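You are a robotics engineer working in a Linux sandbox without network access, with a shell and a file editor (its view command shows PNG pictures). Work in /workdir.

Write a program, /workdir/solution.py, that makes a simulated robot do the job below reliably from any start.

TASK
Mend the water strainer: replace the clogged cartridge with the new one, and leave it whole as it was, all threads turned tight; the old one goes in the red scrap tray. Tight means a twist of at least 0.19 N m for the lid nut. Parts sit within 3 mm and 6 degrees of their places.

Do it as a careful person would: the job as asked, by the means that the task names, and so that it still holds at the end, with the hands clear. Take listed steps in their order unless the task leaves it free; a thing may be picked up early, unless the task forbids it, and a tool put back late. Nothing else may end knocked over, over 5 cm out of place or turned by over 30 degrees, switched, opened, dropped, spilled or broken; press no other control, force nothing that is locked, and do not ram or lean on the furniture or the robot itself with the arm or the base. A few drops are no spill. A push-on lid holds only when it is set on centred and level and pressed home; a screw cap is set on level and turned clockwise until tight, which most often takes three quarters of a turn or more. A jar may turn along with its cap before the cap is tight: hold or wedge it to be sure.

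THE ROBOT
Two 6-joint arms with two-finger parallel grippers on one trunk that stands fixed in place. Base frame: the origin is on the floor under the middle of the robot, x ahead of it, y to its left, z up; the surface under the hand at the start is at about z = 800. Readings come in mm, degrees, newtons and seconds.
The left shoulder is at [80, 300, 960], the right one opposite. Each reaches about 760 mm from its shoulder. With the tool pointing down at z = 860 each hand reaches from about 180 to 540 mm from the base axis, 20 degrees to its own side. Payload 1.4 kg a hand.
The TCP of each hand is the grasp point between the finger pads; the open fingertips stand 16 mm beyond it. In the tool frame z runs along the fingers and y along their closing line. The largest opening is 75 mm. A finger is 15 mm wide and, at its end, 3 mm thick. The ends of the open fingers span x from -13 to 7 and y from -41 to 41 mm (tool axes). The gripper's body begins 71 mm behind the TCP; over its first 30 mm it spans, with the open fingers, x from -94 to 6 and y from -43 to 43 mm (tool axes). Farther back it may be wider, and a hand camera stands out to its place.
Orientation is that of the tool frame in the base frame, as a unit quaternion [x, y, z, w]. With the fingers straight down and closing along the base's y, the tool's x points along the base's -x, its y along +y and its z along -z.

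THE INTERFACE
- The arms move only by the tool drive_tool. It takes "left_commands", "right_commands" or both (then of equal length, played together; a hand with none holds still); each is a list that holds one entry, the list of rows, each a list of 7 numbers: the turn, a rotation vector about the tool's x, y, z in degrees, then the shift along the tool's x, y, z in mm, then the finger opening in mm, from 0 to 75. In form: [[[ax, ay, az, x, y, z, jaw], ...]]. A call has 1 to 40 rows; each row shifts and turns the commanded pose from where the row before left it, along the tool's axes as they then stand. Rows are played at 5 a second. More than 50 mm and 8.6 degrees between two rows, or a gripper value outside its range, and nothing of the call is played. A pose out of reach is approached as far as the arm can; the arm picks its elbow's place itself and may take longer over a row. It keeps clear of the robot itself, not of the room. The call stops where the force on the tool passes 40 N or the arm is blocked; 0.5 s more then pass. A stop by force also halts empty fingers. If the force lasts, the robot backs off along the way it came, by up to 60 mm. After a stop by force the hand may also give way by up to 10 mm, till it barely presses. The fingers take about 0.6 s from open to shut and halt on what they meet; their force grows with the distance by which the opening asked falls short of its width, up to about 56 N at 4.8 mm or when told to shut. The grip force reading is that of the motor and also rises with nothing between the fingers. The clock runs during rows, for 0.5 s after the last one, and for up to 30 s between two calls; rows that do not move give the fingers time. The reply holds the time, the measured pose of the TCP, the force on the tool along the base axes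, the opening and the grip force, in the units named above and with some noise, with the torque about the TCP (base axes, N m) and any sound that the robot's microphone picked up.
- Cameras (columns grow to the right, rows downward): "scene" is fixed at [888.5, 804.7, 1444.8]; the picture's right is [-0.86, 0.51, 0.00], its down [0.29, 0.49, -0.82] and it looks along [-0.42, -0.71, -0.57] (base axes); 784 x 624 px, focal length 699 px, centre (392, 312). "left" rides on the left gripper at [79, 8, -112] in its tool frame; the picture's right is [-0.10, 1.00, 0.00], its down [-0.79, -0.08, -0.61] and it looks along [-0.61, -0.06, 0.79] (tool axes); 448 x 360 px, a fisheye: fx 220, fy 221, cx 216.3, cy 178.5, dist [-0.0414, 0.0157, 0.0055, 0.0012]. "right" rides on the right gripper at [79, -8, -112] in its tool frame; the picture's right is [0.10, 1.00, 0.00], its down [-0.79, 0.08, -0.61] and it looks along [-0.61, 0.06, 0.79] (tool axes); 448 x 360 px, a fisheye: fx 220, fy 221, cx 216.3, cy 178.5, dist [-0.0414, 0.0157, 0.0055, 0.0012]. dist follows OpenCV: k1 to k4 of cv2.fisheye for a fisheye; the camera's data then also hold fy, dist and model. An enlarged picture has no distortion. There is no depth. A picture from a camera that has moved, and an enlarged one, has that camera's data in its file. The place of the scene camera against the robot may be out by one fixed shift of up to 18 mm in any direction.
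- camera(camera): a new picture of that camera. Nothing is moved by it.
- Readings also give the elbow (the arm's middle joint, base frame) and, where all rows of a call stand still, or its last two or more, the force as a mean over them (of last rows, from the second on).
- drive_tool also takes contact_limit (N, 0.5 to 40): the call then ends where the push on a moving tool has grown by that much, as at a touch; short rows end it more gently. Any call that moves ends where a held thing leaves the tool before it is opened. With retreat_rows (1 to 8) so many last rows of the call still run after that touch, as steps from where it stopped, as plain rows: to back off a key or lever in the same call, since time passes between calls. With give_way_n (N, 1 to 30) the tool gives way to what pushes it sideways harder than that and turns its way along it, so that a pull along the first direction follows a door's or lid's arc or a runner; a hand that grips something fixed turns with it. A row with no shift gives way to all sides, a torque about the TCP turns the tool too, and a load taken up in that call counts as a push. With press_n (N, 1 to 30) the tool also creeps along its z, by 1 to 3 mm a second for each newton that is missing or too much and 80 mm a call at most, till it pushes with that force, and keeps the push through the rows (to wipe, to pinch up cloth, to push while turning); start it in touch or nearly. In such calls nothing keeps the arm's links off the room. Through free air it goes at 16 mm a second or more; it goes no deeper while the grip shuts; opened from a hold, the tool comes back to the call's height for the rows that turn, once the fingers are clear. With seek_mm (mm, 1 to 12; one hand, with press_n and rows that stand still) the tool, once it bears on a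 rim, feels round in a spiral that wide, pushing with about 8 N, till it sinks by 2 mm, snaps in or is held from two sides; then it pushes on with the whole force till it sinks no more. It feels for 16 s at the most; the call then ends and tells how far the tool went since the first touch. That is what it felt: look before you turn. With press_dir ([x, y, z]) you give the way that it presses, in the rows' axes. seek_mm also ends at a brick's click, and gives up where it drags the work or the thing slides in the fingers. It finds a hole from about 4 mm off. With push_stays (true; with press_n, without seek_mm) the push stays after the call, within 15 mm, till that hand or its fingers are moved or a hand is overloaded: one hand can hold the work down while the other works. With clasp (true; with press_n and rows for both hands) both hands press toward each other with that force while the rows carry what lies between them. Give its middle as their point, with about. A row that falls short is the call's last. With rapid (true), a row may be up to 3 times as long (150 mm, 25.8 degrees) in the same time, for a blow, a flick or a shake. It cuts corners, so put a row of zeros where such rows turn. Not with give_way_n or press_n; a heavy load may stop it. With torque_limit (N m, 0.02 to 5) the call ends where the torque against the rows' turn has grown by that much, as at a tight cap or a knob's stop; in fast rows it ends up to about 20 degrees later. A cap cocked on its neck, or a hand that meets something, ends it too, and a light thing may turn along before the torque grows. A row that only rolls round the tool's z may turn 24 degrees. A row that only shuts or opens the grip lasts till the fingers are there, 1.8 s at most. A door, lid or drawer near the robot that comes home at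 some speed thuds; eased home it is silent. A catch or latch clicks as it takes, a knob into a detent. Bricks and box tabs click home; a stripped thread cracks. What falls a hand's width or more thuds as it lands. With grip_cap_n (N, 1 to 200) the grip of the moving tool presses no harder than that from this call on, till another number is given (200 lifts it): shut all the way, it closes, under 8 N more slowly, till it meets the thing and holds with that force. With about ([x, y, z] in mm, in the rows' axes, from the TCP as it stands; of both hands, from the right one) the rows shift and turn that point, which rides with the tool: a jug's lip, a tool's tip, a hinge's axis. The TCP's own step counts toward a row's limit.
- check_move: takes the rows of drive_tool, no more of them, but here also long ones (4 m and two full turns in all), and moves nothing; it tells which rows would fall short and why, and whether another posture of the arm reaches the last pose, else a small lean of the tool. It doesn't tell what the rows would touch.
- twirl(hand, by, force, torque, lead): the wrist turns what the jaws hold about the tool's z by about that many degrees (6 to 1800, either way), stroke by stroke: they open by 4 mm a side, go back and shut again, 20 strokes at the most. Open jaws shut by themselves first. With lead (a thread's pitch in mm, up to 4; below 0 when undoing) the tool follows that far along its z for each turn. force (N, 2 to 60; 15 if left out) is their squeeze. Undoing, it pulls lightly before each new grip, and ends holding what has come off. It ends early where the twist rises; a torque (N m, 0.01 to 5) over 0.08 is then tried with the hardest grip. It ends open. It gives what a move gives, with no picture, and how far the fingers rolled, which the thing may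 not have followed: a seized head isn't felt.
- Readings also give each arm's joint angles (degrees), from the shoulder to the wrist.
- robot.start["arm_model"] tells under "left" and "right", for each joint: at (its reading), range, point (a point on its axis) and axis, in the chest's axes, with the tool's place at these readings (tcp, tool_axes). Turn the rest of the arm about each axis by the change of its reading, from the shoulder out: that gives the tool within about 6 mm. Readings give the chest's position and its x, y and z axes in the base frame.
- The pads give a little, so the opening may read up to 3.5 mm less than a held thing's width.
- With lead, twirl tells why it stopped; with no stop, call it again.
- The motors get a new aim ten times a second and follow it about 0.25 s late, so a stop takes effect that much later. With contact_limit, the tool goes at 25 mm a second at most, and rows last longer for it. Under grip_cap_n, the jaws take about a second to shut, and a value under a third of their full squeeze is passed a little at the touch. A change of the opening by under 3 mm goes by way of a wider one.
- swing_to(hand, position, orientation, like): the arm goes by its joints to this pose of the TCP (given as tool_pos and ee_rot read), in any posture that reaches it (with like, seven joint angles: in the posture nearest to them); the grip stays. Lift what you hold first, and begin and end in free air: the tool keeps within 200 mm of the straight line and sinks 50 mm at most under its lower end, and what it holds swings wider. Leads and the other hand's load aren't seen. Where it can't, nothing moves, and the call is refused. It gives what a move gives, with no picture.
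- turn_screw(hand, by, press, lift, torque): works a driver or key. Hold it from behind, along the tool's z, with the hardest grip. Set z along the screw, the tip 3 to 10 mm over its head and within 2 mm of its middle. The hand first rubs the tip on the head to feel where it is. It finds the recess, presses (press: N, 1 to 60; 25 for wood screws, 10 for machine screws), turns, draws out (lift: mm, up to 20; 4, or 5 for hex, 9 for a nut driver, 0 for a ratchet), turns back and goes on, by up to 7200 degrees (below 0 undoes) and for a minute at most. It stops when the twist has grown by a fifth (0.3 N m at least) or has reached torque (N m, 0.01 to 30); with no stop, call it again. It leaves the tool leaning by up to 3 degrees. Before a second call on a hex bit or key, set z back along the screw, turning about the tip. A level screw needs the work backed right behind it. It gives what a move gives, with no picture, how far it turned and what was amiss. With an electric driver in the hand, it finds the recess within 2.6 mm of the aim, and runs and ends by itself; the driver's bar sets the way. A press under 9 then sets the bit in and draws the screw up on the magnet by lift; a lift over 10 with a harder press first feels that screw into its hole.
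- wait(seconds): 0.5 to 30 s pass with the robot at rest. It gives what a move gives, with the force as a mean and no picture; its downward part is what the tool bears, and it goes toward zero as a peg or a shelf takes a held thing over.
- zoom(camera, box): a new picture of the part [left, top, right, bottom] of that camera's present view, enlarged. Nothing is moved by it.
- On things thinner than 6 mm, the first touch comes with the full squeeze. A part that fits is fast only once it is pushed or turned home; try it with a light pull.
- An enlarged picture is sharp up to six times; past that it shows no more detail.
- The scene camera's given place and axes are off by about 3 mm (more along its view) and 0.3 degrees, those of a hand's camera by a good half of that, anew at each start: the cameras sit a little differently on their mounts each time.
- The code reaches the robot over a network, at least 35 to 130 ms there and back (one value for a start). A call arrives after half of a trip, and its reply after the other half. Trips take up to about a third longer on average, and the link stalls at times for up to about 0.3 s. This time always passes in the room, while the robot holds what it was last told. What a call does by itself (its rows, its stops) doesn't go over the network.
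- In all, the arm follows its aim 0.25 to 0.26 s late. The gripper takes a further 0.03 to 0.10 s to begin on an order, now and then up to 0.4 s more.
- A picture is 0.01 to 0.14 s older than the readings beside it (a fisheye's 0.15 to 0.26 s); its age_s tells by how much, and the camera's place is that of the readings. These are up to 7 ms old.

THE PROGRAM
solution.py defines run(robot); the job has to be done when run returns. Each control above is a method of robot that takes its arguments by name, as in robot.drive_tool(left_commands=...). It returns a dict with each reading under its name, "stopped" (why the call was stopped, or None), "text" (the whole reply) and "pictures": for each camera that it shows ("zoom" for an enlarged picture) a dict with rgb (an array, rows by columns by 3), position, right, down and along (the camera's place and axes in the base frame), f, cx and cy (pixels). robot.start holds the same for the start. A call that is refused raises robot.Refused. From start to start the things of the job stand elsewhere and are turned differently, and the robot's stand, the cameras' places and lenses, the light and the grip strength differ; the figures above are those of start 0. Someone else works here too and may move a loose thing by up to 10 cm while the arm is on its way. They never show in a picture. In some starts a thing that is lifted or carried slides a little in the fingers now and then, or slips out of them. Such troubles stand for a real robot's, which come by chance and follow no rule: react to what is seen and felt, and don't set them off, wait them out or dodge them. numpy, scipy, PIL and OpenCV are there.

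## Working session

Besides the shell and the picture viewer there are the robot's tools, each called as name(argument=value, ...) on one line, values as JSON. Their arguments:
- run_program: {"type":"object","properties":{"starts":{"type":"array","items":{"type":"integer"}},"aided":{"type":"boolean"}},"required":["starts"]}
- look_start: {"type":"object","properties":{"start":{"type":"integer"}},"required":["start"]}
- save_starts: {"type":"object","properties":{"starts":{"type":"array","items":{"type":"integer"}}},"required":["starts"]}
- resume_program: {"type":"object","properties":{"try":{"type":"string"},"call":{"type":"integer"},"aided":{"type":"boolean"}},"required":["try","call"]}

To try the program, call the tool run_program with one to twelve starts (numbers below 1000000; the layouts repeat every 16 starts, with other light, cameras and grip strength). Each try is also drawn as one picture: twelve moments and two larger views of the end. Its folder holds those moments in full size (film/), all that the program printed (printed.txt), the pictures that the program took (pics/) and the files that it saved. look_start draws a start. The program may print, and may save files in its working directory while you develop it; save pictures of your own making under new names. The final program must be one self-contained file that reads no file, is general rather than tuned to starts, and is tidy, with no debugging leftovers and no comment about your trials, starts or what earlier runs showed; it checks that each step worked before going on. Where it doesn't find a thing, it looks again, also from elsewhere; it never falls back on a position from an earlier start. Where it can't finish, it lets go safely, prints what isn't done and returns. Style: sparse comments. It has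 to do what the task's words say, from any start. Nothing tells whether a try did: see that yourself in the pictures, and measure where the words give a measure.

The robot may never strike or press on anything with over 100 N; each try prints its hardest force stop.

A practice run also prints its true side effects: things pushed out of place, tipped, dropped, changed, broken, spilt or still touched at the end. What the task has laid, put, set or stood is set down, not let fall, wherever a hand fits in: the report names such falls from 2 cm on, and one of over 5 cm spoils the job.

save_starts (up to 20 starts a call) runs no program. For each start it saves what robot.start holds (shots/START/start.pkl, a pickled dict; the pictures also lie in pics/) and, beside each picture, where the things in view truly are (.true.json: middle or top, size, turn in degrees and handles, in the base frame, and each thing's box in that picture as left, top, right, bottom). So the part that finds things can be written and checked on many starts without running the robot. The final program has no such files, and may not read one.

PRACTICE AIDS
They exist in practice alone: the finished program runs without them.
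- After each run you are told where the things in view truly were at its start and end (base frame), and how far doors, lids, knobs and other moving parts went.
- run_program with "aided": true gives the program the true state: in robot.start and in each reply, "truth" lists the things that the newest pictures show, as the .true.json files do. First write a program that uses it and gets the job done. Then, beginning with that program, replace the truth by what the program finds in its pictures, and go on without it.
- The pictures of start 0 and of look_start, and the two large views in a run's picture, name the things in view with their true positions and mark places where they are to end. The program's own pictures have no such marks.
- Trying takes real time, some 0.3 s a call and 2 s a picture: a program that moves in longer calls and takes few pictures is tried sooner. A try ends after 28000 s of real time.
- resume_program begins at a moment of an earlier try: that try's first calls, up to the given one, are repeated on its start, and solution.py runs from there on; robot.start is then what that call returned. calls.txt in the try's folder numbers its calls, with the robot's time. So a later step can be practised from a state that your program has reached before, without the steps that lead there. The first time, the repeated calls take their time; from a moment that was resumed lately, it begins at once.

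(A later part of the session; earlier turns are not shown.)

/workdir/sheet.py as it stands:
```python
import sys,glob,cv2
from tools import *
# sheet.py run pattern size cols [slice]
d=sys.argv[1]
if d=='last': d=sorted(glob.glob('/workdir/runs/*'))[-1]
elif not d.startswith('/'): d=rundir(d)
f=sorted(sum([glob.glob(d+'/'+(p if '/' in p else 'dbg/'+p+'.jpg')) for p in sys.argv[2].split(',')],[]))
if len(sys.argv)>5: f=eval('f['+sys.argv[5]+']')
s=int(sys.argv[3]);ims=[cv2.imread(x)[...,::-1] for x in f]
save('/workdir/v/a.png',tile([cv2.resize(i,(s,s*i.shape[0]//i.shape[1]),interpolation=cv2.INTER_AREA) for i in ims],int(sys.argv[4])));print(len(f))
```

```bash
cd /workdir; for d in runs/032*; do echo "== $d"; grep "TROUBLE\|LOST\|RESTORED\|FAILED\|STOP\| pick " $d/out.txt | grep -v "let fall" | sed 's/lid nut //g; s/a nut //' | cut -c1-115 | head -30; done
```

```text
== runs/032_start321
[86|152] pick 0 10 -0
[99|170] LOST [459.  -23.2 877.5] [538, -11, 808] y-102 t0 | [409, -9, 858] y-61 t0 | [538, -11, 808] y-102 t0
[104|174] pick 0 10 0
[108|178] pick 0 20 -0
[133|221] RESTORED 0 69 s [409, -9, 858] y-61 t0 | [350, 74, 808] y-80 t0
[133|221] pick 0 10 -0
[146|241] LOST [ 582.2 -141.1  877.3] [634, -113, 808] y6 t180 | [409, -9, 858] y-61 t0 | [634, -113, 808] y6 t180
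[151|246] pick 0 20 30
[155|250] pick 180 30 15
[186|298] pick 180 46 25
[198|318] STOP stopped in row 5 (right hand): the force on the tool passed its limit at 40 N (the readings are from
[198|318] TROUBLE Trouble('a move was stopped') play:694 < drive:708 < move:720 < settle_on:1365 < pick:1459 < fetc
[203|323] pick 180 10 -15
[219|351] pick 180 46 50
[252|397] pick 0 10 -15
[269|438] RESTORED 0 217 s [409, -9, 858] y-61 t0 | [351, 73, 808] y-55 t0
[269|438] pick 0 10 -0
[282|458] LOST [ 490.2 -167.   878.3] [538, -195, 808] y-99 t180 | [409, -9, 858] y-61 t0 | [538, -195, 808] y-99 t
[287|462] pick 0 10 -75
[301|490] pick 180 10 60
[317|522] pick 180 46 50
[347|564] pick 0 10 -0
[364|605] RESTORED 0 167 s [409, -9, 858] y-61 t0 | [350, 72, 808] y126 t0
== runs/032_start322
[79|144] pick 0 10 -0
[93|163] LOST [497.1 -22.9 877.3] [524, 8, 813] y35 t90 | [474, 23, 858] y-125 t0 | [524, 8, 813] y35 t90
[96|164] pick 0 15 -75
[138|234] pick 45 30 -33
[148|260] TROUBLE Trouble('the fingers missed a nut') shut_on:1384 < pick:1465 < fetch:1478 < both:1945
[155|269] pick 45 30 -33
[191|325] pick 45 35 -35
[197|347] TROUBLE Trouble('the fingers missed a nut') shut_on:1384 < pick:1465 < fetch:1478 < both:1945
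[204|355] pick 45 35 -35
[253|451] FAILED 45 308 s [473, 23, 858] y-125 t0 | [517, 4, 812] y56 t90
== runs/032_start324
[78|143] pick 0 10 -0
[91|160] LOST [361.3 -54.4 883. ] [411, -49, 808] y-58 t180 | [470, -52, 858] y-99 t0 | [411, -49, 808] y-58 t180
[94|161] pick 0 10 -15
[98|165] pick 180 25 -45
[116|200] pick 180 46 -50
[145|242] pick 0 10 -45
[164|277] RESTORED 0 134 s [470, -52, 858] y-99 t0 | [386, -52, 808] y-159 t0
[164|277] pick 0 10 -0
[175|292] LOST [508.4 -88.7 874.2] [513, -91, 808] y-166 t0 | [470, -52, 858] y-99 t0 | [513, -91, 808] y-166 t0
[178|293] pick 0 10 -30
[195|319] RESTORED 0 41 s [470, -52, 858] y-99 t0 | [387, -52, 808] y-124 t0
[195|319] pick 0 10 -0
[206|334] LOST [ 511.9 -141.2  876.2] [537, -123, 813] y-51 t90 | [470, -52, 858] y-99 t0 | [537, -123, 813] y-51 t
[212|339] pick 0 10 0
[216|343] pick 90 15 19
[234|379] pick 90 46 -81
[241|399] TROUBLE Trouble('the fingers do not get round the part') settle_on:1371 < pick:1459 < fetch:1478 < both:1
[245|402] pick 90 46 -77
[251|413] TROUBLE Trouble('the fingers do not get round the part') settle_on:1371 < pick:1459 < fetch:1478 < both:1
[255|416] pick 90 10 -19
[275|450] pick 90 10 -33
[291|481] pick 90 46 -1
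[303|505] TROUBLE Trouble('the fingers do not get round the part') settle_on:1371 < pick:1459 < fetch:1478 < both:1
[307|508] pick 90 46 5
[313|520] TROUBLE Trouble('the fingers do not get round the part') settle_on:1371 < pick:1459 < fetch:1478 < both:1
[317|523] pick 90 10 -43
[337|557] pick 90 46 -49
[359|598] pick 0 10 30
[369|622] FAILED 0 303 s [470, -52, 858] y-99 t0 | [381, -50, 887] y74 t2
== runs/032_start326
[82|150] pick 0 10 15
[93|167] LOST [506.1  54.7 876.1] [553, 99, 808] y32 t180 | [448, 65, 858] y-109 t0 | [553, 99, 808] y32 t180
[103|179] pick 0 15 0
[108|192] pick 180 40 15
[126|225] pick 180 46 25
[151|267] pick 45 10 73
[172|299] pick 45 10 -59
[187|348] TROUBLE Trouble('something is in the way of a nut') set_down:1524 < park:1587 < fetch:1481 < both:1945
[198|372] TROUBLE Trouble('something is in the way of a nut') set_down:1524 < park:1587 < fetch:1481 < both:1945
[210|398] TROUBLE Trouble('something is in the way of a nut') set_down:1524 < park:1587 < recover:1876
[227|430] TROUBLE Trouble('something is in the way of a nut') set_down:1524 < park:1587 < fetch:1481 < both:1945
[239|454] TROUBLE Trouble('something is in the way of a nut') set_down:1524 < park:1587 < recover:1876
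[239|454] FAILED 45 303 s [448, 65, 858] y-109 t0 | [300, -367, 812] y76 t86
== runs/032_start334
[80|143] pick 0 10 -0
[93|160] LOST [405.4 -23.9 867.6] [430, 47, 808] y82 t180 | [392, 60, 858] y-107 t0 | [430, 47, 808] y82 t180
[97|162] pick 0 25 -45
[202|344] TROUBLE Trouble('is not to be seen') find:1256 < pick:1445 < fetch:1478 < both:1945
[205|358] pick 0 10 45
[250|448] FAILED 0 304 s [392, 60, 858] y-107 t0 | [430, 47, 808] y82 t180
```

```bash
cd /workdir; for s in 326:140:200 324:234:252 321:186:199; do IFS=: read n a b <<< $s; echo == $n; awk -F'[][|]' -v a=$a -v b=$b '$2>=a && $2<=b' runs/032_start$n/out.txt | grep -v "SLOW\|sight\|MOVING\|nudge\|choose" | sed 's/a nut //; s/lid nut //g' | cut -c1-135 | head -36; done; tail -12 runs/032_start326/out.txt | cut -c1-150; python3 sheet.py /workdir/runs/032_start326 '*_15[1-9]_ex,*_17[1-9]_ex,*_18[0-6]_spot' 300 5
```

```text
== 326
[140|248] spot 108 [ 325. -390.] 70 True
[143|257] spot 108 [ 325. -390.] 70 True
[144|261] set [ 324.9 -389.7  802.4] [ 325. -390.  800.] [0.7 0.8 4.5]
[149|267]    examine 0 0.25 0.17 0.16 0.19 [16.8 14.6  0.5 -0.   0.   0. ] [ 341.8 -375.1  800.5] -39 [347, -365, 810] y-58 t45 | [448,
[151|267]    examine 45 0.48 0.76 0.45 0.49 [  2.1   0.7   0.4  -0.3  -0.3 105.1] [ 344.6 -364.3  800.4] 105 [347, -365, 810] y-58 t45 
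[151|267] FOUND 45 [ 344.6 -364.3  800.4] 105 [347, -365, 810] y-58 t45 | [448, 65, 858] y-109 t0 | [347, -365, 810] y-58 t45
[151|267] pick 45 10 73
[153|274]    examine 45 0.42 0.55 0.48 0.42 [ 0.2 -0.9  0.7  0.1 -0.3 -0.1] [ 344.8 -365.2  800.7] 105 [347, -365, 810] y-58 t45 | [448
[155|278]    examine 45 0.39 0.40 0.41 0.37 [ 1.2  0.9  1.5 -0.2  0.1 -7. ] [ 345.9 -364.3  801.5] 98 [347, -365, 810] y-58 t45 | [448,
[157|278]    examine 45 0.38 0.39 0.40 0.37 [-11.7  -4.4   2.    0.    0.   98.7] [ 345.8 -364.4  802. ] 99 [347, -365, 810] y-58 t45 |
[158|278]    examine 90 0.25 0.27 0.33 0.24 [14.9 11.4  1.3 -0.1 -0.1 88.4] [ 267.4 -366.1  801.3] 88 [347, -365, 810] y-58 t45 | [448,
[159|278]    examine 45 0.40 0.39 0.36 0.36 [  0.4  18.8  -1.3   0.1   0.1 111.6] [ 345.4 -363.7  798.7] 112 [347, -365, 810] y-58 t45 
[160|278]    examine 180 0.32 0.32 0.32 0.36 [-3.   2.4  1.5 -0.   0.  -0. ] [ 262.  -405.1  801.5] -0 [347, -365, 810] y-58 t45 | [448
[161|278]    examine 45 0.16 0.19 0.14 0.16 [  -0.8    1.9    0.4   -0.     0.3 -175.3] [ 389.2 -285.6  800.4] -175 [347, -365, 810] y-
[162|278]    examine 0 0.10 0.02 0.04 0.05 [24.4  3.9  1.3 -0.   0.1  0. ] [ 421.9 -381.1  801.3] -0 [347, -365, 810] y-58 t45 | [448, 
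[167|299]    examine 45 0.32 0.55 0.37 0.34 [  3.3  -6.2   1.2  -0.2  -0.3 107.8] [ 345.8 -366.2  801.2] 108 [347, -365, 810] y-58 t45 
[168|299]    examine 45 0.16 0.19 0.19 0.20 [   4.6   -4.    -0.1    0.     0.1 -140.5] [ 314.6 -306.5  799.9] -140 [347, -365, 810] y-
[169|299]    examine 45 0.18 0.32 0.21 0.18 [  9.4 -12.3   0.7  -0.1   0.   -0.4] [ 354.4 -292.3  800.7] -0 [347, -365, 810] y-58 t45 |
[170|299]    examine 45 0.17 0.25 0.19 0.15 [  4.3 -11.9   0.7  -0.1   0.    0.6] [ 391.8 -286.9  800.7] 1 [347, -365, 810] y-58 t45 | 
[171|299]    examine 45 0.07 0.20 0.07 0.08 [ 0.1 -0.9  0.1  0.3  0.   6.3] [ 445.1 -343.4  800.1] 6 [347, -365, 810] y-58 t45 | [448, 
[172|299]    examine 45 0.20 0.30 0.28 0.20 [  2.9  -0.4  -0.2   0.5   0.7 100.6] [ 305.4 -230.4  799.8] 101 [347, -365, 810] y-58 t45 
[172|299] FOUND 45 [ 345.8 -366.2  801.2] 108 [347, -365, 810] y-58 t45 | [448, 65, 858] y-109 t0 | [347, -365, 810] y-58 t45
[172|299] pick 45 10 -59
[174|317]    examine 45 0.41 0.75 0.45 0.46 [ 0.1  1.1  0.3  0.1 -0.2 -0.7] [ 345.8 -365.1  800.3] 107 [347, -365, 810] y-58 t45 | [448
[176|322]    examine 45 0.39 0.73 0.54 0.44 [ 0.6  0.3  0.7  0.1 -0.2  0.1] [ 346.4 -364.9  800.7] 107 [347, -365, 810] y-58 t45 | [448
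[178|326]    examine 45 0.76 [ 0.1  0.1  1.6  0.1 -0.2 -0.1] [ 346.5 -364.7  801.6] 107
[178|326]    settle [1.3 0.8 0.8]
[179|328] grasp 22.1 [-0.3 -1.   2. ]
[180|330] spot 45 [ 362.5 -415. ] 0 True
[183|338] spot 45 [ 362.5 -415. ] 0 True
[187|348] set [ 361.1 -415.2  807.2] [ 362.5 -415.   800. ] [-3.   1.5 12.7]
[187|348] TROUBLE Trouble('something is in the way of a nut') set_down:1524 < park:1587 < fetch:1481 < both:1945
[192|354] seek 0.85 [432.   15.  796.3] -108.8 1.0 ner body [430, 13, 830] y-109 t0
[192|354] spot 45 [325. -65.] 10 True
[194|362] spot 45 [325. -65.] 10 True
[198|372] set [323.8 -65.9 808.5] [325. -65. 800.] [-2.7 -2.2 11.9]
== 324
[234|379]    examine 90 0.45 0.51 0.58 0.43 [ 0.1  1.  -1.3 -0.1 -0.1 -0.8] [361.  -41.7 798.7] -130 [371, -46, 812] y50 t90 | [470, -5
[234|379] pick 90 46 -81
[237|390]    examine 90 0.40 0.52 0.61 0.40 [-0.4  0.5 -0.3  0.2  0.2 -0.7] [360.6 -41.2 799.7] -131 [371, -46, 812] y50 t90 | [470, -5
[239|394]    examine 90 0.44 0.53 0.53 0.44 [ 0.5 -0.  -0.   0.2  0.2  1.4] [361.1 -41.2 800. ] -129 [371, -46, 812] y50 t90 | [470, -5
[241|399]    examine 90 0.59 [-4.5  3.8  0.5  0.2  0.1  3.6] [356.6 -37.4 800.5] -126
[241|399]    settle [ -9.5   4.9 -15.1]
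[241|399] TROUBLE Trouble('the fingers do not get round the part') settle_on:1371 < pick:1459 < fetch:1478 < both:1945
[245|402] seek 0.80 [ 457.4 -105.3  799.7] -99.9 1.6 ner body [462, -107, 830] y-99 t0
[245|402] pick 90 46 -77
[247|404]    examine 90 0.39 0.54 0.60 0.41 [ 5.8 -3.7  0.9  0.1  0.2 -4.1] [362.4 -41.1 800.9] -130 [371, -46, 812] y50 t90 | [470, -5
[249|409]    examine 90 0.42 0.55 0.51 0.43 [-4.1  2.6  2.9  0.1  0.1 -3.5] [358.3 -38.5 802.9] -133 [371, -46, 812] y50 t90 | [470, -5
[251|413]    examine 90 0.59 [-2.3  2.6  1.2  0.2  0.2  6.4] [356.  -36.  801.2] -127
[251|413]    settle [ -6.7   6.3 -17.3]
[251|413] TROUBLE Trouble('the fingers do not get round the part') settle_on:1371 < pick:1459 < fetch:1478 < both:1945
== 321
[186|298]    examine 180 0.75 0.63 0.46 0.82 [ 0.7  2.4  0.4  0.4 -0.5 -0. ] [ 341.  -209.5  800.4] 17 [352, -212, 808] y-10 t180 | [40
[186|298] pick 180 46 25
[188|303]    examine 180 0.69 0.62 0.44 0.83 [ 1.   0.5  0.1  0.4 -0.1 -0. ] [ 342.  -209.   800.1] 17 [352, -212, 808] y-10 t180 | [40
[190|307]    examine 180 0.72 0.43 0.45 0.78 [-0.4 -1.2  0.4  0.4 -0.  -0. ] [ 341.6 -210.2  800.4] 17 [352, -212, 808] y-10 t180 | [40
[192|312]    examine 180 0.75 [ 0.2 -0.  -1.  -0.2 -0.2 -0. ] [ 341.8 -210.2  799. ] 17
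[192|312]    settle [ 6.1 -0.9 -0.1]
[194|313]    examine 180 0.74 [-0.5  0.  -0.9 -0.3 -0.2 -0. ] [ 341.3 -210.1  799.1] 17
[194|313]    settle [ 5.7 -0.9 -0.1]
[196|315]    examine 180 0.74 [-0.3  0.7 -0.5 -0.1  0.  -0. ] [ 341.  -209.4  799.5] 17
[196|315]    settle [-4.   0.1 -4.3]
[198|318] STOP stopped in row 5 (right hand): the force on the tool passed its limit at 40 N (the readings are from after the stop); th
[198|318] TROUBLE Trouble('a move was stopped') play:694 < drive:708 < move:720 < settle_on:1365 < pick:1459 < fetch:1478 < both:1945
[242|460] spot a nut 45 [287.5  72.5] 0 False
[244|463] spot a nut 45 [ 287.5 -240. ] 0 False
[246|467] spot a nut 45 [ 300. -440.] 0 False
[252|481] set [ 299.9 -442.1  809.6] [ 300. -440.  800.] [-1.8  1.9 22.3]
[253|484] spot a nut 45 [287.5 -52.5] 0 False
[255|488] spot a nut 45 [287.5  72.5] 0 False
[257|491] spot a nut 45 [ 287.5 -240. ] 0 False
[259|495] spot a nut 45 [ 300. -315.] 0 False
[264|505] set [ 298.9 -316.   809.7] [ 300. -315.  800.] [-3.   0.8 21.6]
[268|516] SOUND heard: thud
[269|519] SOUND heard: thud
[270|522] end lid nut [448, 65, 858] y-109 t0 | lid nut [321, -479, 8] y-169 t180 | iner lid [430, 13, 854] y-109 t0 | ner body [430, 13, 830] y-109 t
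12
```

View /workdir/v/a.png

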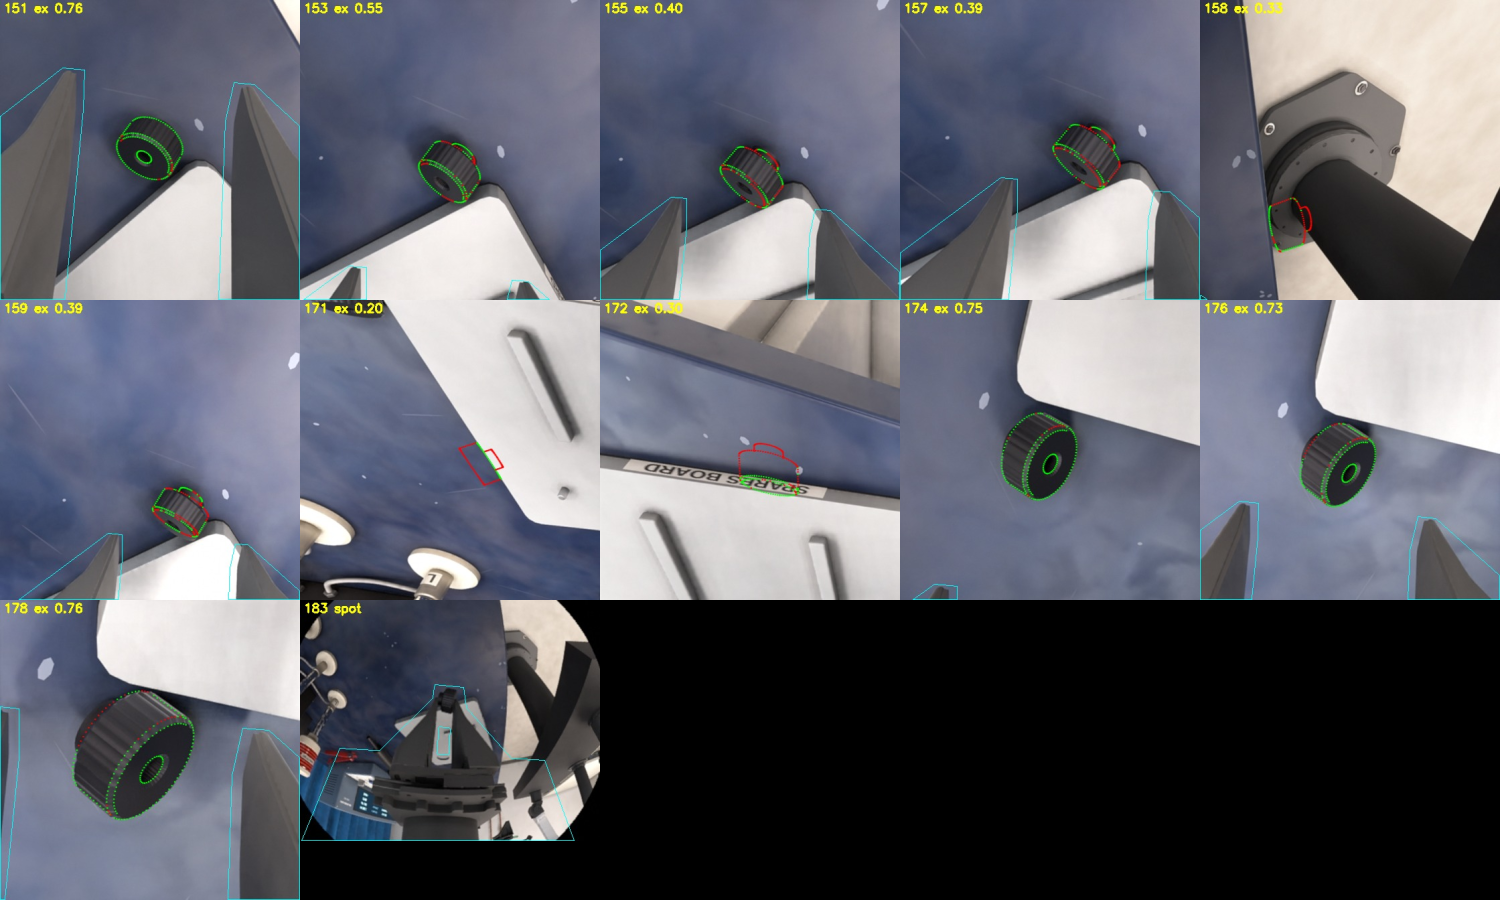

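```bash
cd /workdir && ls && wc -l src/*.py && grep -n "def set_down" -A60 src/d_job.py
```

```text
__pycache__
cal.pkl
calib.py
ed.py
ex2.py
ex3.py
ex4.py
exlib.py
final.sh
final_v28.py
hy.pkl
kin.py
lib.py
mk.sh
mklib.sh
mock.py
p1.py
p2.py
pics
runs
sheet.py
shots
solution.py
src
src_v14
src_v16
src_v17
src_v22
src_v24
src_v26
src_v28
src_v30
src_x3
start0
t1.py
t10.py
t11.py
t12.py
t13.py
t14.py
t15.py
t17.py
t2.py
t28.py
t3.py
t33.py
t34.py
t35.py
t36.py
t37.py
t38.py
t39.py
t4.py
t40.py
t41.py
t42.py
t5.py
t6.py
t7.py
t8.py
t9.py
tools.py
twist.py
v
vis.py
   122 src/a_geom.py
   449 src/b_vision.py
   282 src/c_arm.py
  1012 src/d_job.py
    54 src/dev.py
     1 src/e_all.py
    14 src/e_survey.py
    23 src/e_x4.py
    52 src/e_x6.py
    35 src/e_x7.py
    34 src/e_x8.py
    37 src/x1.py
    48 src/x2.py
    81 src/x3.py
  2244 total
609:    def set_down(self, point, yaw):
610-        arm, part = self.arm, self.held
611-        self.check_hold()
612-        arm.move(self.carrying(point, yaw), step=8)
613-        if self.load[2, 3] > point[2] + 2.5:
614-            arm.dip(self.load[2, 3] - point[2] + 1, 3)
615-        log('set', self.load[:3, 3], point, arm.force)  # DEV
616-        if self.load[2, 3] > point[2] + 7:
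617-            raise Trouble('something is in the way of ' + part.name)
618-        part.T = upright(self.load[:3, 3], yaw)
619-        self.release()
620-        self.rise()
621-        arm.rest(rows=2)
622-
623-    def free_spot(self, part, arm, bare):
624-        """The pose on bare bench, within the arm's reach, that leaves most room round the part; None if too little."""
625-        bench = bare & (np.arange(len(bare)) >= near_edge(bare))[:, None]
626-        clear = np.minimum(inside(bench), self.clearance(part, GRID))
627-        radius = np.linalg.norm(GRID - arm.shoulder[:2], axis=-1)
628-        allowed = (np.abs(radius - 350) < 120) & (GRID[..., 1] < self.tray.T[1, 3] - 25) & self.apart(arm, GRID)
629-        beyond = GRID + (GRID - arm.shoulder[:2]) * 100 / radius[..., None]
630-        allowed &= (np.abs(GRID[..., 0] - 335) < 120) & (at_cells(self.skyline(part), beyond) < TABLE + 100)
631-        if part.tilt:
632-            return self.turning_spot(part, clear * allowed * (GRID[..., 1] > -450))
633-        way = np.linalg.norm(GRID - self.seat(part)[:2, 3], axis=-1)
634-        bearing = np.degrees(np.arctan2(*(GRID - arm.shoulder[:2]).T[::-1])).T
635-        best = []
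636-        for turn in (0,) if part.round else range(-80, 81, 20):
637-            yaw = self.strainer.x[2] + turn
638-            along = (part.size[0] - part.size[1]) / CELL * yawed(yaw)[:2, 0]
639-            room = np.min([np.roll(clear, np.int32(along * k), (0, 1)) for k in np.linspace(-1, 1, 5)], 0)
640-            handy = part.round or np.abs(wrap(yaw + self.lid_twist(arm) - bearing)) < 85
641-            worth = np.where(allowed & handy, np.minimum(room, part.size[1] + 30) - .04 * way - .03 * abs(turn), -99)
642-            cell = np.unravel_index(worth.argmax(), worth.shape)
643-            best.append((worth[cell], room[cell], upright(GRID[cell], yaw)))
644-        worth, room, T = max(best, key=lambda b: b[0])
645-        log('spot', part.name, T[:2, 3], '%.0f %.0f' % (yaw_of(T), room)); barepic(self, bare, T, part)  # DEV
646-        return T if worth > -99 and room > part.size[1] + self.margin else None
647-
648-    def turning_spot(self, part, clear):
649-        """A pose at which the hand can lay a fallen part down, and if possible grip it for its next quarter turn."""
650-        points, clear, skyline = GRID[::5, ::5].reshape(-1, 2), clear[::5, ::5].ravel(), self.skyline(part)
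651-        worth = np.minimum(clear, 55) - .04 * np.linalg.norm(points - self.on_strainer(0, 0)[:2], axis=1)
652-        points = [points[k] for k in np.argsort(-worth) if clear[k] > part.size[1] + self.margin + 6]
653-        for ahead in (part.tilt > 20, False):
654-            for turn in sorted(range(-180, 180, 10), key=abs):
655-                for point in points[::1 + len(points) // 80]:
656-                    T = upright(point, self.arm.heading(point) - 90 + turn)
657-                    if (self.can_lean(self.carrying(T[:3, 3], yaw_of(T)), skyline) and
658-                            not (ahead and self.tipping(part, T, skyline) is None)):
659-                        log('spot', part.name, part.tilt, T[:2, 3], turn, ahead)  # DEV
660-                        return T
661-
662-    def park(self):
663-        """Sets the held part down on a bare piece of bench."""
664-        arm, part = self.arm, self.held
665-        bare, T = self.bare.copy(), None
666-        for _ in range(4):
667-            spot = self.free_spot(part, arm, bare)
668-            if spot is None or T is not None and np.linalg.norm(gap(T, spot)[:2]) < 6:
669-                break
```

```bash
cd /workdir && grep -n "SCATTER" src/*.py; cat final.sh mk.sh
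```

```text
src/d_job.py:24:SCATTER = [[0, 0, 0], [6, 0, 0], [-6, 0, 0], [0, 6, 0], [0, -6, 0]]
src/d_job.py:531:                yaws = (self.tipping(part, shifted(part.T, d), skyline) for d in SCATTER)
#!/bin/bash
# the program without development hooks
cd /workdir/src; cat a_geom.py b_vision.py c_arm.py d_job.py | grep -v '# DEV$' > ../solution.py; cd ..; python3 -m py_compile solution.py; python3 -m pyflakes solution.py 2>/dev/null; grep -nE '\b(log|shot|tr|note|Spy|NOW)\(' solution.py | grep -v np.log; wc solution.py
#!/bin/bash
cd /workdir/src; cat a_geom.py b_vision.py c_arm.py dev.py "$@" > ../solution.py; python3 -m py_compile ../solution.py
```

```bash
cd /workdir && sed -n 1,330p src/d_job.py
```

```text
# ---------------------------------------------------------------- the job

LEAN = 10      # at this lean the wrist stands right over the pinch point
SWING = 95     # half a stroke on a nut, in degrees
THREAD = 1440  # degrees from home to free
TIGHT = .19    # N m
LEVEL = 888    # fingers and loads cross the bench above this height
TRUNK = 185    # the robot's own stand ends short of this x
STRAINER = (72, 28, 66)
PARK = {'right': hand_pose([245, -330, 995], 0, LEAN), 'left': hand_pose([235, 300, 1000], 0, LEAN)}
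GATE = hand_pose([235, 80, 990], -20, LEAN)    # the left hand's way round the leaflet
LOOKOUTS = {'right': [([260, -110, 985], 10), ([270, -270, 985], 0), ([280, 20, 975], 30), ([370, -150, 960], 15),
                      ([260, -420, 975], -15)],
            'left': [([235, 80, 985], -20), ([260, -10, 975], -30), ([340, 60, 960], -10)]}
TIP, QUARTER = 46, 72    # a fallen part is gripped at this lean and turned by this much
TURNING_SIDE = upright([360, -350])    # the right half of the bench has the room for that
HULL = ([[x, y, z] for x, z in [(30, -70), (70, -84), (96, -99), (110, -117)] for y in range(-30, 31, 20)] +
        [[x, y, z] for x, z in [(-48, -40), (-70, -60), (-94, -71), (-94, -110), (-94, -170), (-94, -290), (6, -290)]
         for y in range(-44, 45, 22)])
FINGERS = [[x, y, z] for x, z, wide in [(-16, -2, 34), (-25, -20, 39), (-36, -30, 44), (8, -20, 39)]
           for y in (-wide, -25, 25, wide)]
SCATTER = [[0, 0, 0], [6, 0, 0], [-6, 0, 0], [0, 6, 0], [0, -6, 0]]
RETRY_OFFSETS = [(.4, 0), (1, 0), (-.8, 0), (2, 0), (.4, 1.4), (.4, -1.4), (-2, 0)]    # ahead of the hand, across


class Part:
    """A loose thing: half length, half width and height, how high and wide it is gripped, its seat's x and z."""
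    bevel = 0     # how much of the foot's edge is cut away
    narrow = 0    # how much narrower it may be in the fingers when it has fallen over

    def __init__(self, name, shape, guesses, size, pinch=0, width=0, seat=(0, 0), fitted=False, sag=0, tilts=(0,)):
        self.name, self.guesses, self.standing = name, guesses, (shape, size, pinch)
        self.width, self.seat, self.fitted, self.sag, self.tilts = width, seat, fitted, sag, tilts
        self.T, self.upset, self.seen, self.barred = None, False, False, []
        self.lay(0)

    def lay(self, tilt):
        """Takes the part to rest at this tilt; its pose T stays a level one, at the ground under its waist."""
        shape, size, pinch = self.standing
        R = rot([tilt, 0, 0])
        waist = R @ UP * min(pinch, 25)
        body = corners(pose(UP * self.bevel), np.subtract(size, UP * self.bevel))
        box = carry(pose(-waist, R), np.vstack([body, corners(np.eye(4), size, -self.bevel)]))
        drop = -box[:, 2].min()
        self.tilt, self.stance = tilt, pose(UP * drop - waist, R)
        self.shape, self.size = posed(shape, self.stance), (*np.abs(box[:, :2]).max(0), np.ptp(box[:, 2]))
        self.pinch = max(9, drop) if tilt else pinch
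        self.round = size[0] == size[1] and tilt % 180 == 0

    def failures(self, yaw):
        """How many grips from about this hand heading have gone wrong where the part lies."""
        return sum(abs(wrap(yaw - barred, 180)) < 35 for barred in self.barred)


class Nut(Part):
    bevel, narrow = 7, 8

    def __init__(self, x):
        super().__init__('a nut', nut_shape, nut_guesses, (13, 13, 16), 11, 23.5, (x, LID_TOP), True,
                         tilts=(0, 45, 90, 180))
        self.tight, self.turned = True, 0


class Job:
    def __init__(self, robot):
        self.right, self.left = self.arms = [Arm(robot, 'right'), Arm(robot, 'left')]
        self.arm, self.calibrated = None, set()
        self.strainer = Whereabouts(self.arms)
        self.bare, self.margin = np.zeros(GRID.shape[:2], bool), 6
        self.nuts = [Nut(STUD_X), Nut(-STUD_X)]
        self.lid = Part('the lid', lid_shape, lid_guesses, (70, 26, 24), 18, 43.6, (0, BODY_TOP), True, .13)
        self.old = Part('the old cartridge', old_shape, cartridge_guesses(BROWN), (16, 16, 50), 45, 30.6,
                        (0, WELL_FLOOR), True, tilts=(0, 90))
        self.new = Part('the new cartridge', new_shape, cartridge_guesses(LIGHT), (16, 16, 50), 45, 30.4,
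                        (0, WELL_FLOOR), tilts=(0, 90, 180))
        self.tray = Part('the tray', tray_shape, tray_guesses, (61, 60, 30))
        self.parts = [*self.nuts, self.lid, self.old, self.new, self.tray]
        self.held = self.grip = None

    def steps(self):
        first, second = self.nuts
        return [('raise the hands', self.clear_start),
                ('find the parts', self.survey),
                ('take off the first nut', lambda: self.take_off_nut(first)),
                ('take off the second nut', lambda: self.take_off_nut(second)),
                ('take off the lid', self.take_off_lid),
                ('scrap the old cartridge', self.scrap_old),
                ('fit the new cartridge', self.fit_new),
                ('put the lid back', self.fit_lid),
                ('screw on the second nut', lambda: self.screw_on(second)),
                ('screw on the first nut', lambda: self.screw_on(first))]

    def on_strainer(self, x, z):
        return carry(self.strainer.T, [x, 0, z])

    def seat(self, part):
        return pose(self.on_strainer(*part.seat), self.strainer.T[:3, :3])

    def stations(self, part):
        """The lowest and the highest pose of the part on its way in and out of the strainer."""
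        return [self.seat(part), raised(self.seat(part), 72 - part.seat[1])]

    @property
    def load(self):
        """The held part's pose."""
        return self.arm.frame @ self.grip

    # ------------------------------------------------------------ getting about

    def clear_start(self):
        self.right.move(raised(self.right.T, max(0, 930 - self.right.pinch[2])), PARK['right'], step=30, still=0)
        left = self.left
        if left.pinch[2] < 970:
            heading, radius = left.heading(left.pinch), np.linalg.norm((left.pinch - left.shoulder)[:2])
            low, axis = raised(left.T, max(0, 915 - left.pinch[2])), left.shoulder * [1, 1, 0]
            last = -np.degrees(np.arcsin(min(1, (left.shoulder[1] - 100) / radius)))
            arc = [pose(axis + yawed(a - heading) @ (low[:3, 3] - axis), low[:3, :3])
                   for a in np.arange(heading, last, -4)]
            left.move(low, step=10)
            left.move(*arc, GATE, step=30, still=0)
        left.move(PARK['left'], step=30, still=0)

    def below_level(self, T):
        return LEVEL + (max(0, self.held.pinch - 12) if self.held else 0) - carry(T, PINCH)[2]

    def rise(self):
        lack = self.below_level(self.arm.T)
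        if lack > 6:
            self.arm.move(self.arm.within_reach(raised(self.arm.T, lack + 3)), step=10, still=1)

    def travel(self, T, **options):
        """Goes up, across and down to the pose."""
        self.rise()
        arm, lack = self.arm, self.below_level(T)
        above = arm.within_reach(raised(T, max(0, lack)))
        turn = arm.angle(T) - arm.angle(arm.T) + arm.heading(T[:3, 3]) - arm.heading(arm.pinch)
        if abs(turn) > 140 or tilt_of(inv(arm.T) @ T) > 45:
            ends = arm.pinch, carry(above, PINCH)
            arm.move(*[arm.within_reach(hand_pose(point, arm.heading(point), LEAN)) for point in ends], still=0)
        if lack > 6:
            arm.move(above, step=30, still=1, **options)
            arm.move(T, step=12)
        else:
            arm.move(above, step=30, **options)

    def stow(self):
        if self.arm:
            self.rise()
            self.arm.move(*[GATE] * (self.arm is self.left), PARK[self.arm.side], step=35, still=0)
            self.arm = None

    def use(self, arm):
        if arm is not self.arm:
            self.stow()
            self.arm = arm
            if arm is self.left:
                arm.move(GATE, step=35, still=0)
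        if arm not in self.calibrated:
            self.seek_strainer(here=False)

    def apart(self, arm, points):
        """Whether the hand keeps clear of the other one, which is parked, at these points."""
        other = PARK['left' if arm is self.right else 'right']
        return np.linalg.norm(np.asarray(points)[..., :2] - other[:2, 3], axis=-1) > 210

    def choose(self, part, poses, later=(), leans=(10, 15, 20, 25, 30, 35, 40)):
        """The arm and the least lean that reach the part in all these poses, and if possible in the later ones too."""
        def room(arm, lean, T):
            point = carry(T, [0, 0, part.pinch])
            yaw = arm.heading(point) if part.round else self.square_to(yaw_of(T), point, arm)
            return arm.room(arm.joints_for(hand_pose(point, yaw, lean))) if self.apart(arm, point) else -99
        for goals, enough in [([*poses, *later], 10), ([*poses, *later], 5), (poses, 10), (poses, 0)]:
            for lean in leans:
                rooms = {arm: min(room(arm, lean, T) for T in goals) for arm in self.arms}
                arm = max(rooms, key=lambda a: min(rooms[a], 15) + 3 * (a is self.arm and rooms[a] > enough))
                if rooms[arm] > enough:
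                    log('choose', arm.side, lean, '%.1f' % rooms[arm], len(goals))  # DEV
                    return arm, lean
        raise Trouble('neither arm reaches the work')

    # ------------------------------------------------------------ looking

    def look(self, points=None):
        view = self.arm.look(points)
        if self.held:
            for dz in (-2, 2):
                view.cover(corners(raised(self.load, dz), self.held.size, 1.5))
        return view

    def overviews(self, here=True, glance=True):
        """Whole pictures: from where the hand is, then from the lookouts."""
        for lookout in [None] * here + LOOKOUTS[self.arm.side]:
            if lookout:
                self.travel(hand_pose(*lookout, 20))
                if glance:
                    self.glance(24)
            view = self.look()
            if lookout and glance:
                self.bare |= bare_bench(view)
            shot('over', view)  # DEV
            yield view

    def strainer_shape(self):
        return strainer_shape(self.lid.fitted, [nut.seat[0] for nut in self.nuts if nut.tight],
                              [nut.seat[0] for nut in self.nuts if nut.fitted and not nut.tight])

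    def seek_strainer(self, here=True):
        shape = self.strainer_shape()
        for overview in self.overviews(here, glance=False):
            for point in brass_patches(overview)[:3]:
                T = upright(point, self.strainer.x[2])
                view = self.look(corners(T, (85, 85, 66)))
                fit = locate(view, shape, T, (40, 40, 25, 5, 5, 90), 44, range(-90, 90, 10), (-18, 0, 18), 4)
                fit = locate(view, shape, fit.T, (15, 15, 15, 4, 4, 5), 8, (-3, 0, 3))
                shot('seek', view, fit); log('seek %.2f' % fit.score, fit.T[:3, 3], '%.1f %.1f' % (yaw_of(fit.T), tilt_of(fit.T)), tr('body'))  # DEV
                if fit.score > .62:
                    fit.spread *= 6
                    self.strainer.update(self.arm, fit)
                    self.calibrated.add(self.arm)
                    return
        raise Trouble('the strainer is not to be seen')

    def glance(self, reach):
        """Brings the strainer's place up to date with a picture from the hand, and returns that if it shows it."""
        T = self.strainer.T
        view = self.look(corners(T, STRAINER, reach))
        spread = np.array([-1, 0, 1] if reach > 10 else [0])
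        fit = locate(view, self.strainer_shape(), T, (15, 15, 15, 5, 5, 5), reach, 5 * spread, 10 * spread,
                     max(2.5, reach / 10))
        shot('s', view, fit); log('   sight %.2f' % fit.score, gap(T, fit.T), self.arm.mount, self.strainer.x)  # DEV
        if fit.score > (.48 if reach > 30 else .62) and tilt_of(fit.T) < 6:
            self.strainer.update(self.arm, fit)
            return view

    def sight(self, reach=6):
        view = self.glance(reach) or self.glance(36)
        if not view:
            raise Trouble('the strainer is not where it was')
        return view

    def hover(self, target, **options):
        """Travels to a pose that is given against the strainer, and makes sure of it."""
        for _ in range(3):
            self.travel(target(), **options)
            self.sight(20)
            if np.linalg.norm(gap(self.arm.T, self.arm.within_reach(target()))[:3]) < 12:
                return
        raise Trouble('the hand does not get over the strainer')

    def seated(self, part, view=None, play=4):
        """Whether a picture shows the part at its seat, or at most `play` above it."""
        T = self.seat(part)
        view = view or self.look(corners(T, part.size, 20))
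        if part in (self.old, self.new):
            colour = view.colour(carry(T, [[x, y, z] for x in (-8, 0, 8) for y in (-8, 0, 8) for z in (42, 49)]))
            shot('seated', view); log('   seated', part.name, colour * 10)  # DEV
            return colour[BROWN] > .3 if part is self.old else colour[BRASS] < .4
        if part is self.lid:
            fit = locate(view, part.shape, T, [.7] * 6, 1, step=1)
        else:
            fit = locate(view, part.shape, raised(T, 2), (.7, .7, 4, 1, 1, 1), 1, lifts=(-2, 0, 2), step=1)
        shot('seated', view, fit); log('   seated', part.name, '%.2f' % fit.score, gap(T, fit.T), '%.0f' % getattr(part, 'turned', 0))  # DEV
        return fit.score > (.52 if part is self.lid else .42) and -5 < fit.T[2, 3] - T[2, 3] < play

    def screened(self, eye, T, height=4):
        """Whether the strainer hides a thing on the bench at T, up to this height, from a camera at `eye`."""
        ray = np.linspace(T[:3, 3] + height * UP, eye, 50)
        blocked = (distance_from(self.strainer.T, (70, 26), ray[:, :2]) == 0) & (ray[:, 2] < TABLE + 52)
        return T[2, 3] < TABLE + 14 and blocked.any()

    def examine(self, part, T, reach, tilts):
        """Fits the part, at the best of these tilts, to an enlarged picture of the place T."""
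        perched = T[2, 3] > TABLE + 14 or tilt_of(T) > 8
        if not perched:
            T = raised(upright(T[:3, 3], yaw_of(T)), 2 * (part is self.new))
        view = self.look(corners(T, part.size, reach + 8 * (len(tilts) > 1)))
        slant = 8 if perched and part is self.lid else 1.5
        fits, kept = [], part.tilt
        for tilt in tilts:
            part.lay(tilt)
            sigma = reach, reach, 4 + 3 * perched, slant, slant, .1 if part.round else 30
            headings, turns = [0], range(-48, 48, 6) if reach > 15 else (-5, 0, 5)
            if not part.round and len(tilts) > 1:
                headings, turns = range(0, 360, 45), (-15, 0, 15)
            for heading in headings:
                fit = locate(view, part.shape, T @ pose(R=yawed(heading)), sigma, reach, (0,) if part.round else turns,
                             (-8, 0, 8) if part.round else (0,), min(4, part.size[0] / 8))
                axis = carry(fit.T @ part.stance, [[0, 0, z] for z in range(10, 51, 4)])
                if (part is self.new and view.colour(axis)[RED] > .33 or self.taken(part, fit.T) or
                        part.upset and self.screened(view.eye, fit.T, part.size[2])):
                    fit.score = 0
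                fit.tilt, fit.score = tilt, fit.score - .05 * (len(headings) > 1)
                fits.append(fit)
        part.lay(kept)
        # From low down the two ends of a part look much alike.
        doubt = .15 if view.eye[2] < TABLE + 100 else .02
        fit = max(fits, key=lambda fit: fit.score + doubt * (fit.tilt == kept))
        shot('ex', view, fit); log('   examine', part.name, fit.tilt, ' '.join('%.2f' % max(f.score for f in fits if f.tilt == t) for t in tilts), gap(T, fit.T), fit.T[:3, 3], '%.0f' % yaw_of(fit.T), *[tr(part.name[-3:], 'nuts' * (part in self.nuts))] * (len(fits) > 1))  # DEV
        return fit

    def guesses(self, part, overview):
        """The likeliest places of the part in a whole picture: on the bench, and after a fall on the strainer."""
        yield from part.guesses(overview, part.T, 0)[:8 if part.upset else 4]
        if part.upset and part not in (self.old, self.new):
            for T in part.guesses(overview, part.T, LID_TOP if self.lid.fitted else BODY_TOP):
                if distance_from(self.strainer.T, STRAINER[:2], T[:2, 3]) < part.size[1]:
                    yield T

    def taken(self, part, T):
        """Whether another nut is known to be at this place."""
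        others = [self.seat(nut) if nut.fitted else nut.T for nut in self.nuts if nut is not part]
        return part is not self.lid and any(S is not None and np.linalg.norm(gap(T, S)[:2]) < 20 for S in others)

    def spot(self, part, overview):
        fits = []
        for T in self.guesses(part, overview):
            if not self.taken(part, T) and not (part.upset and part is not self.tray and self.walled(T[:2, 3])):
                fits.append(self.examine(part, T, 16, part.tilts if part.upset else (0,)))
                if fits[-1].score > .62:
                    break
        best = max(fits, key=lambda fit: fit.score, default=None)
        if best and best.score > .52:
            part.T, part.seen = best.T, True
            part.lay(best.tilt)
            return True
        return False

    def confirms(self, part, fit, least):
```

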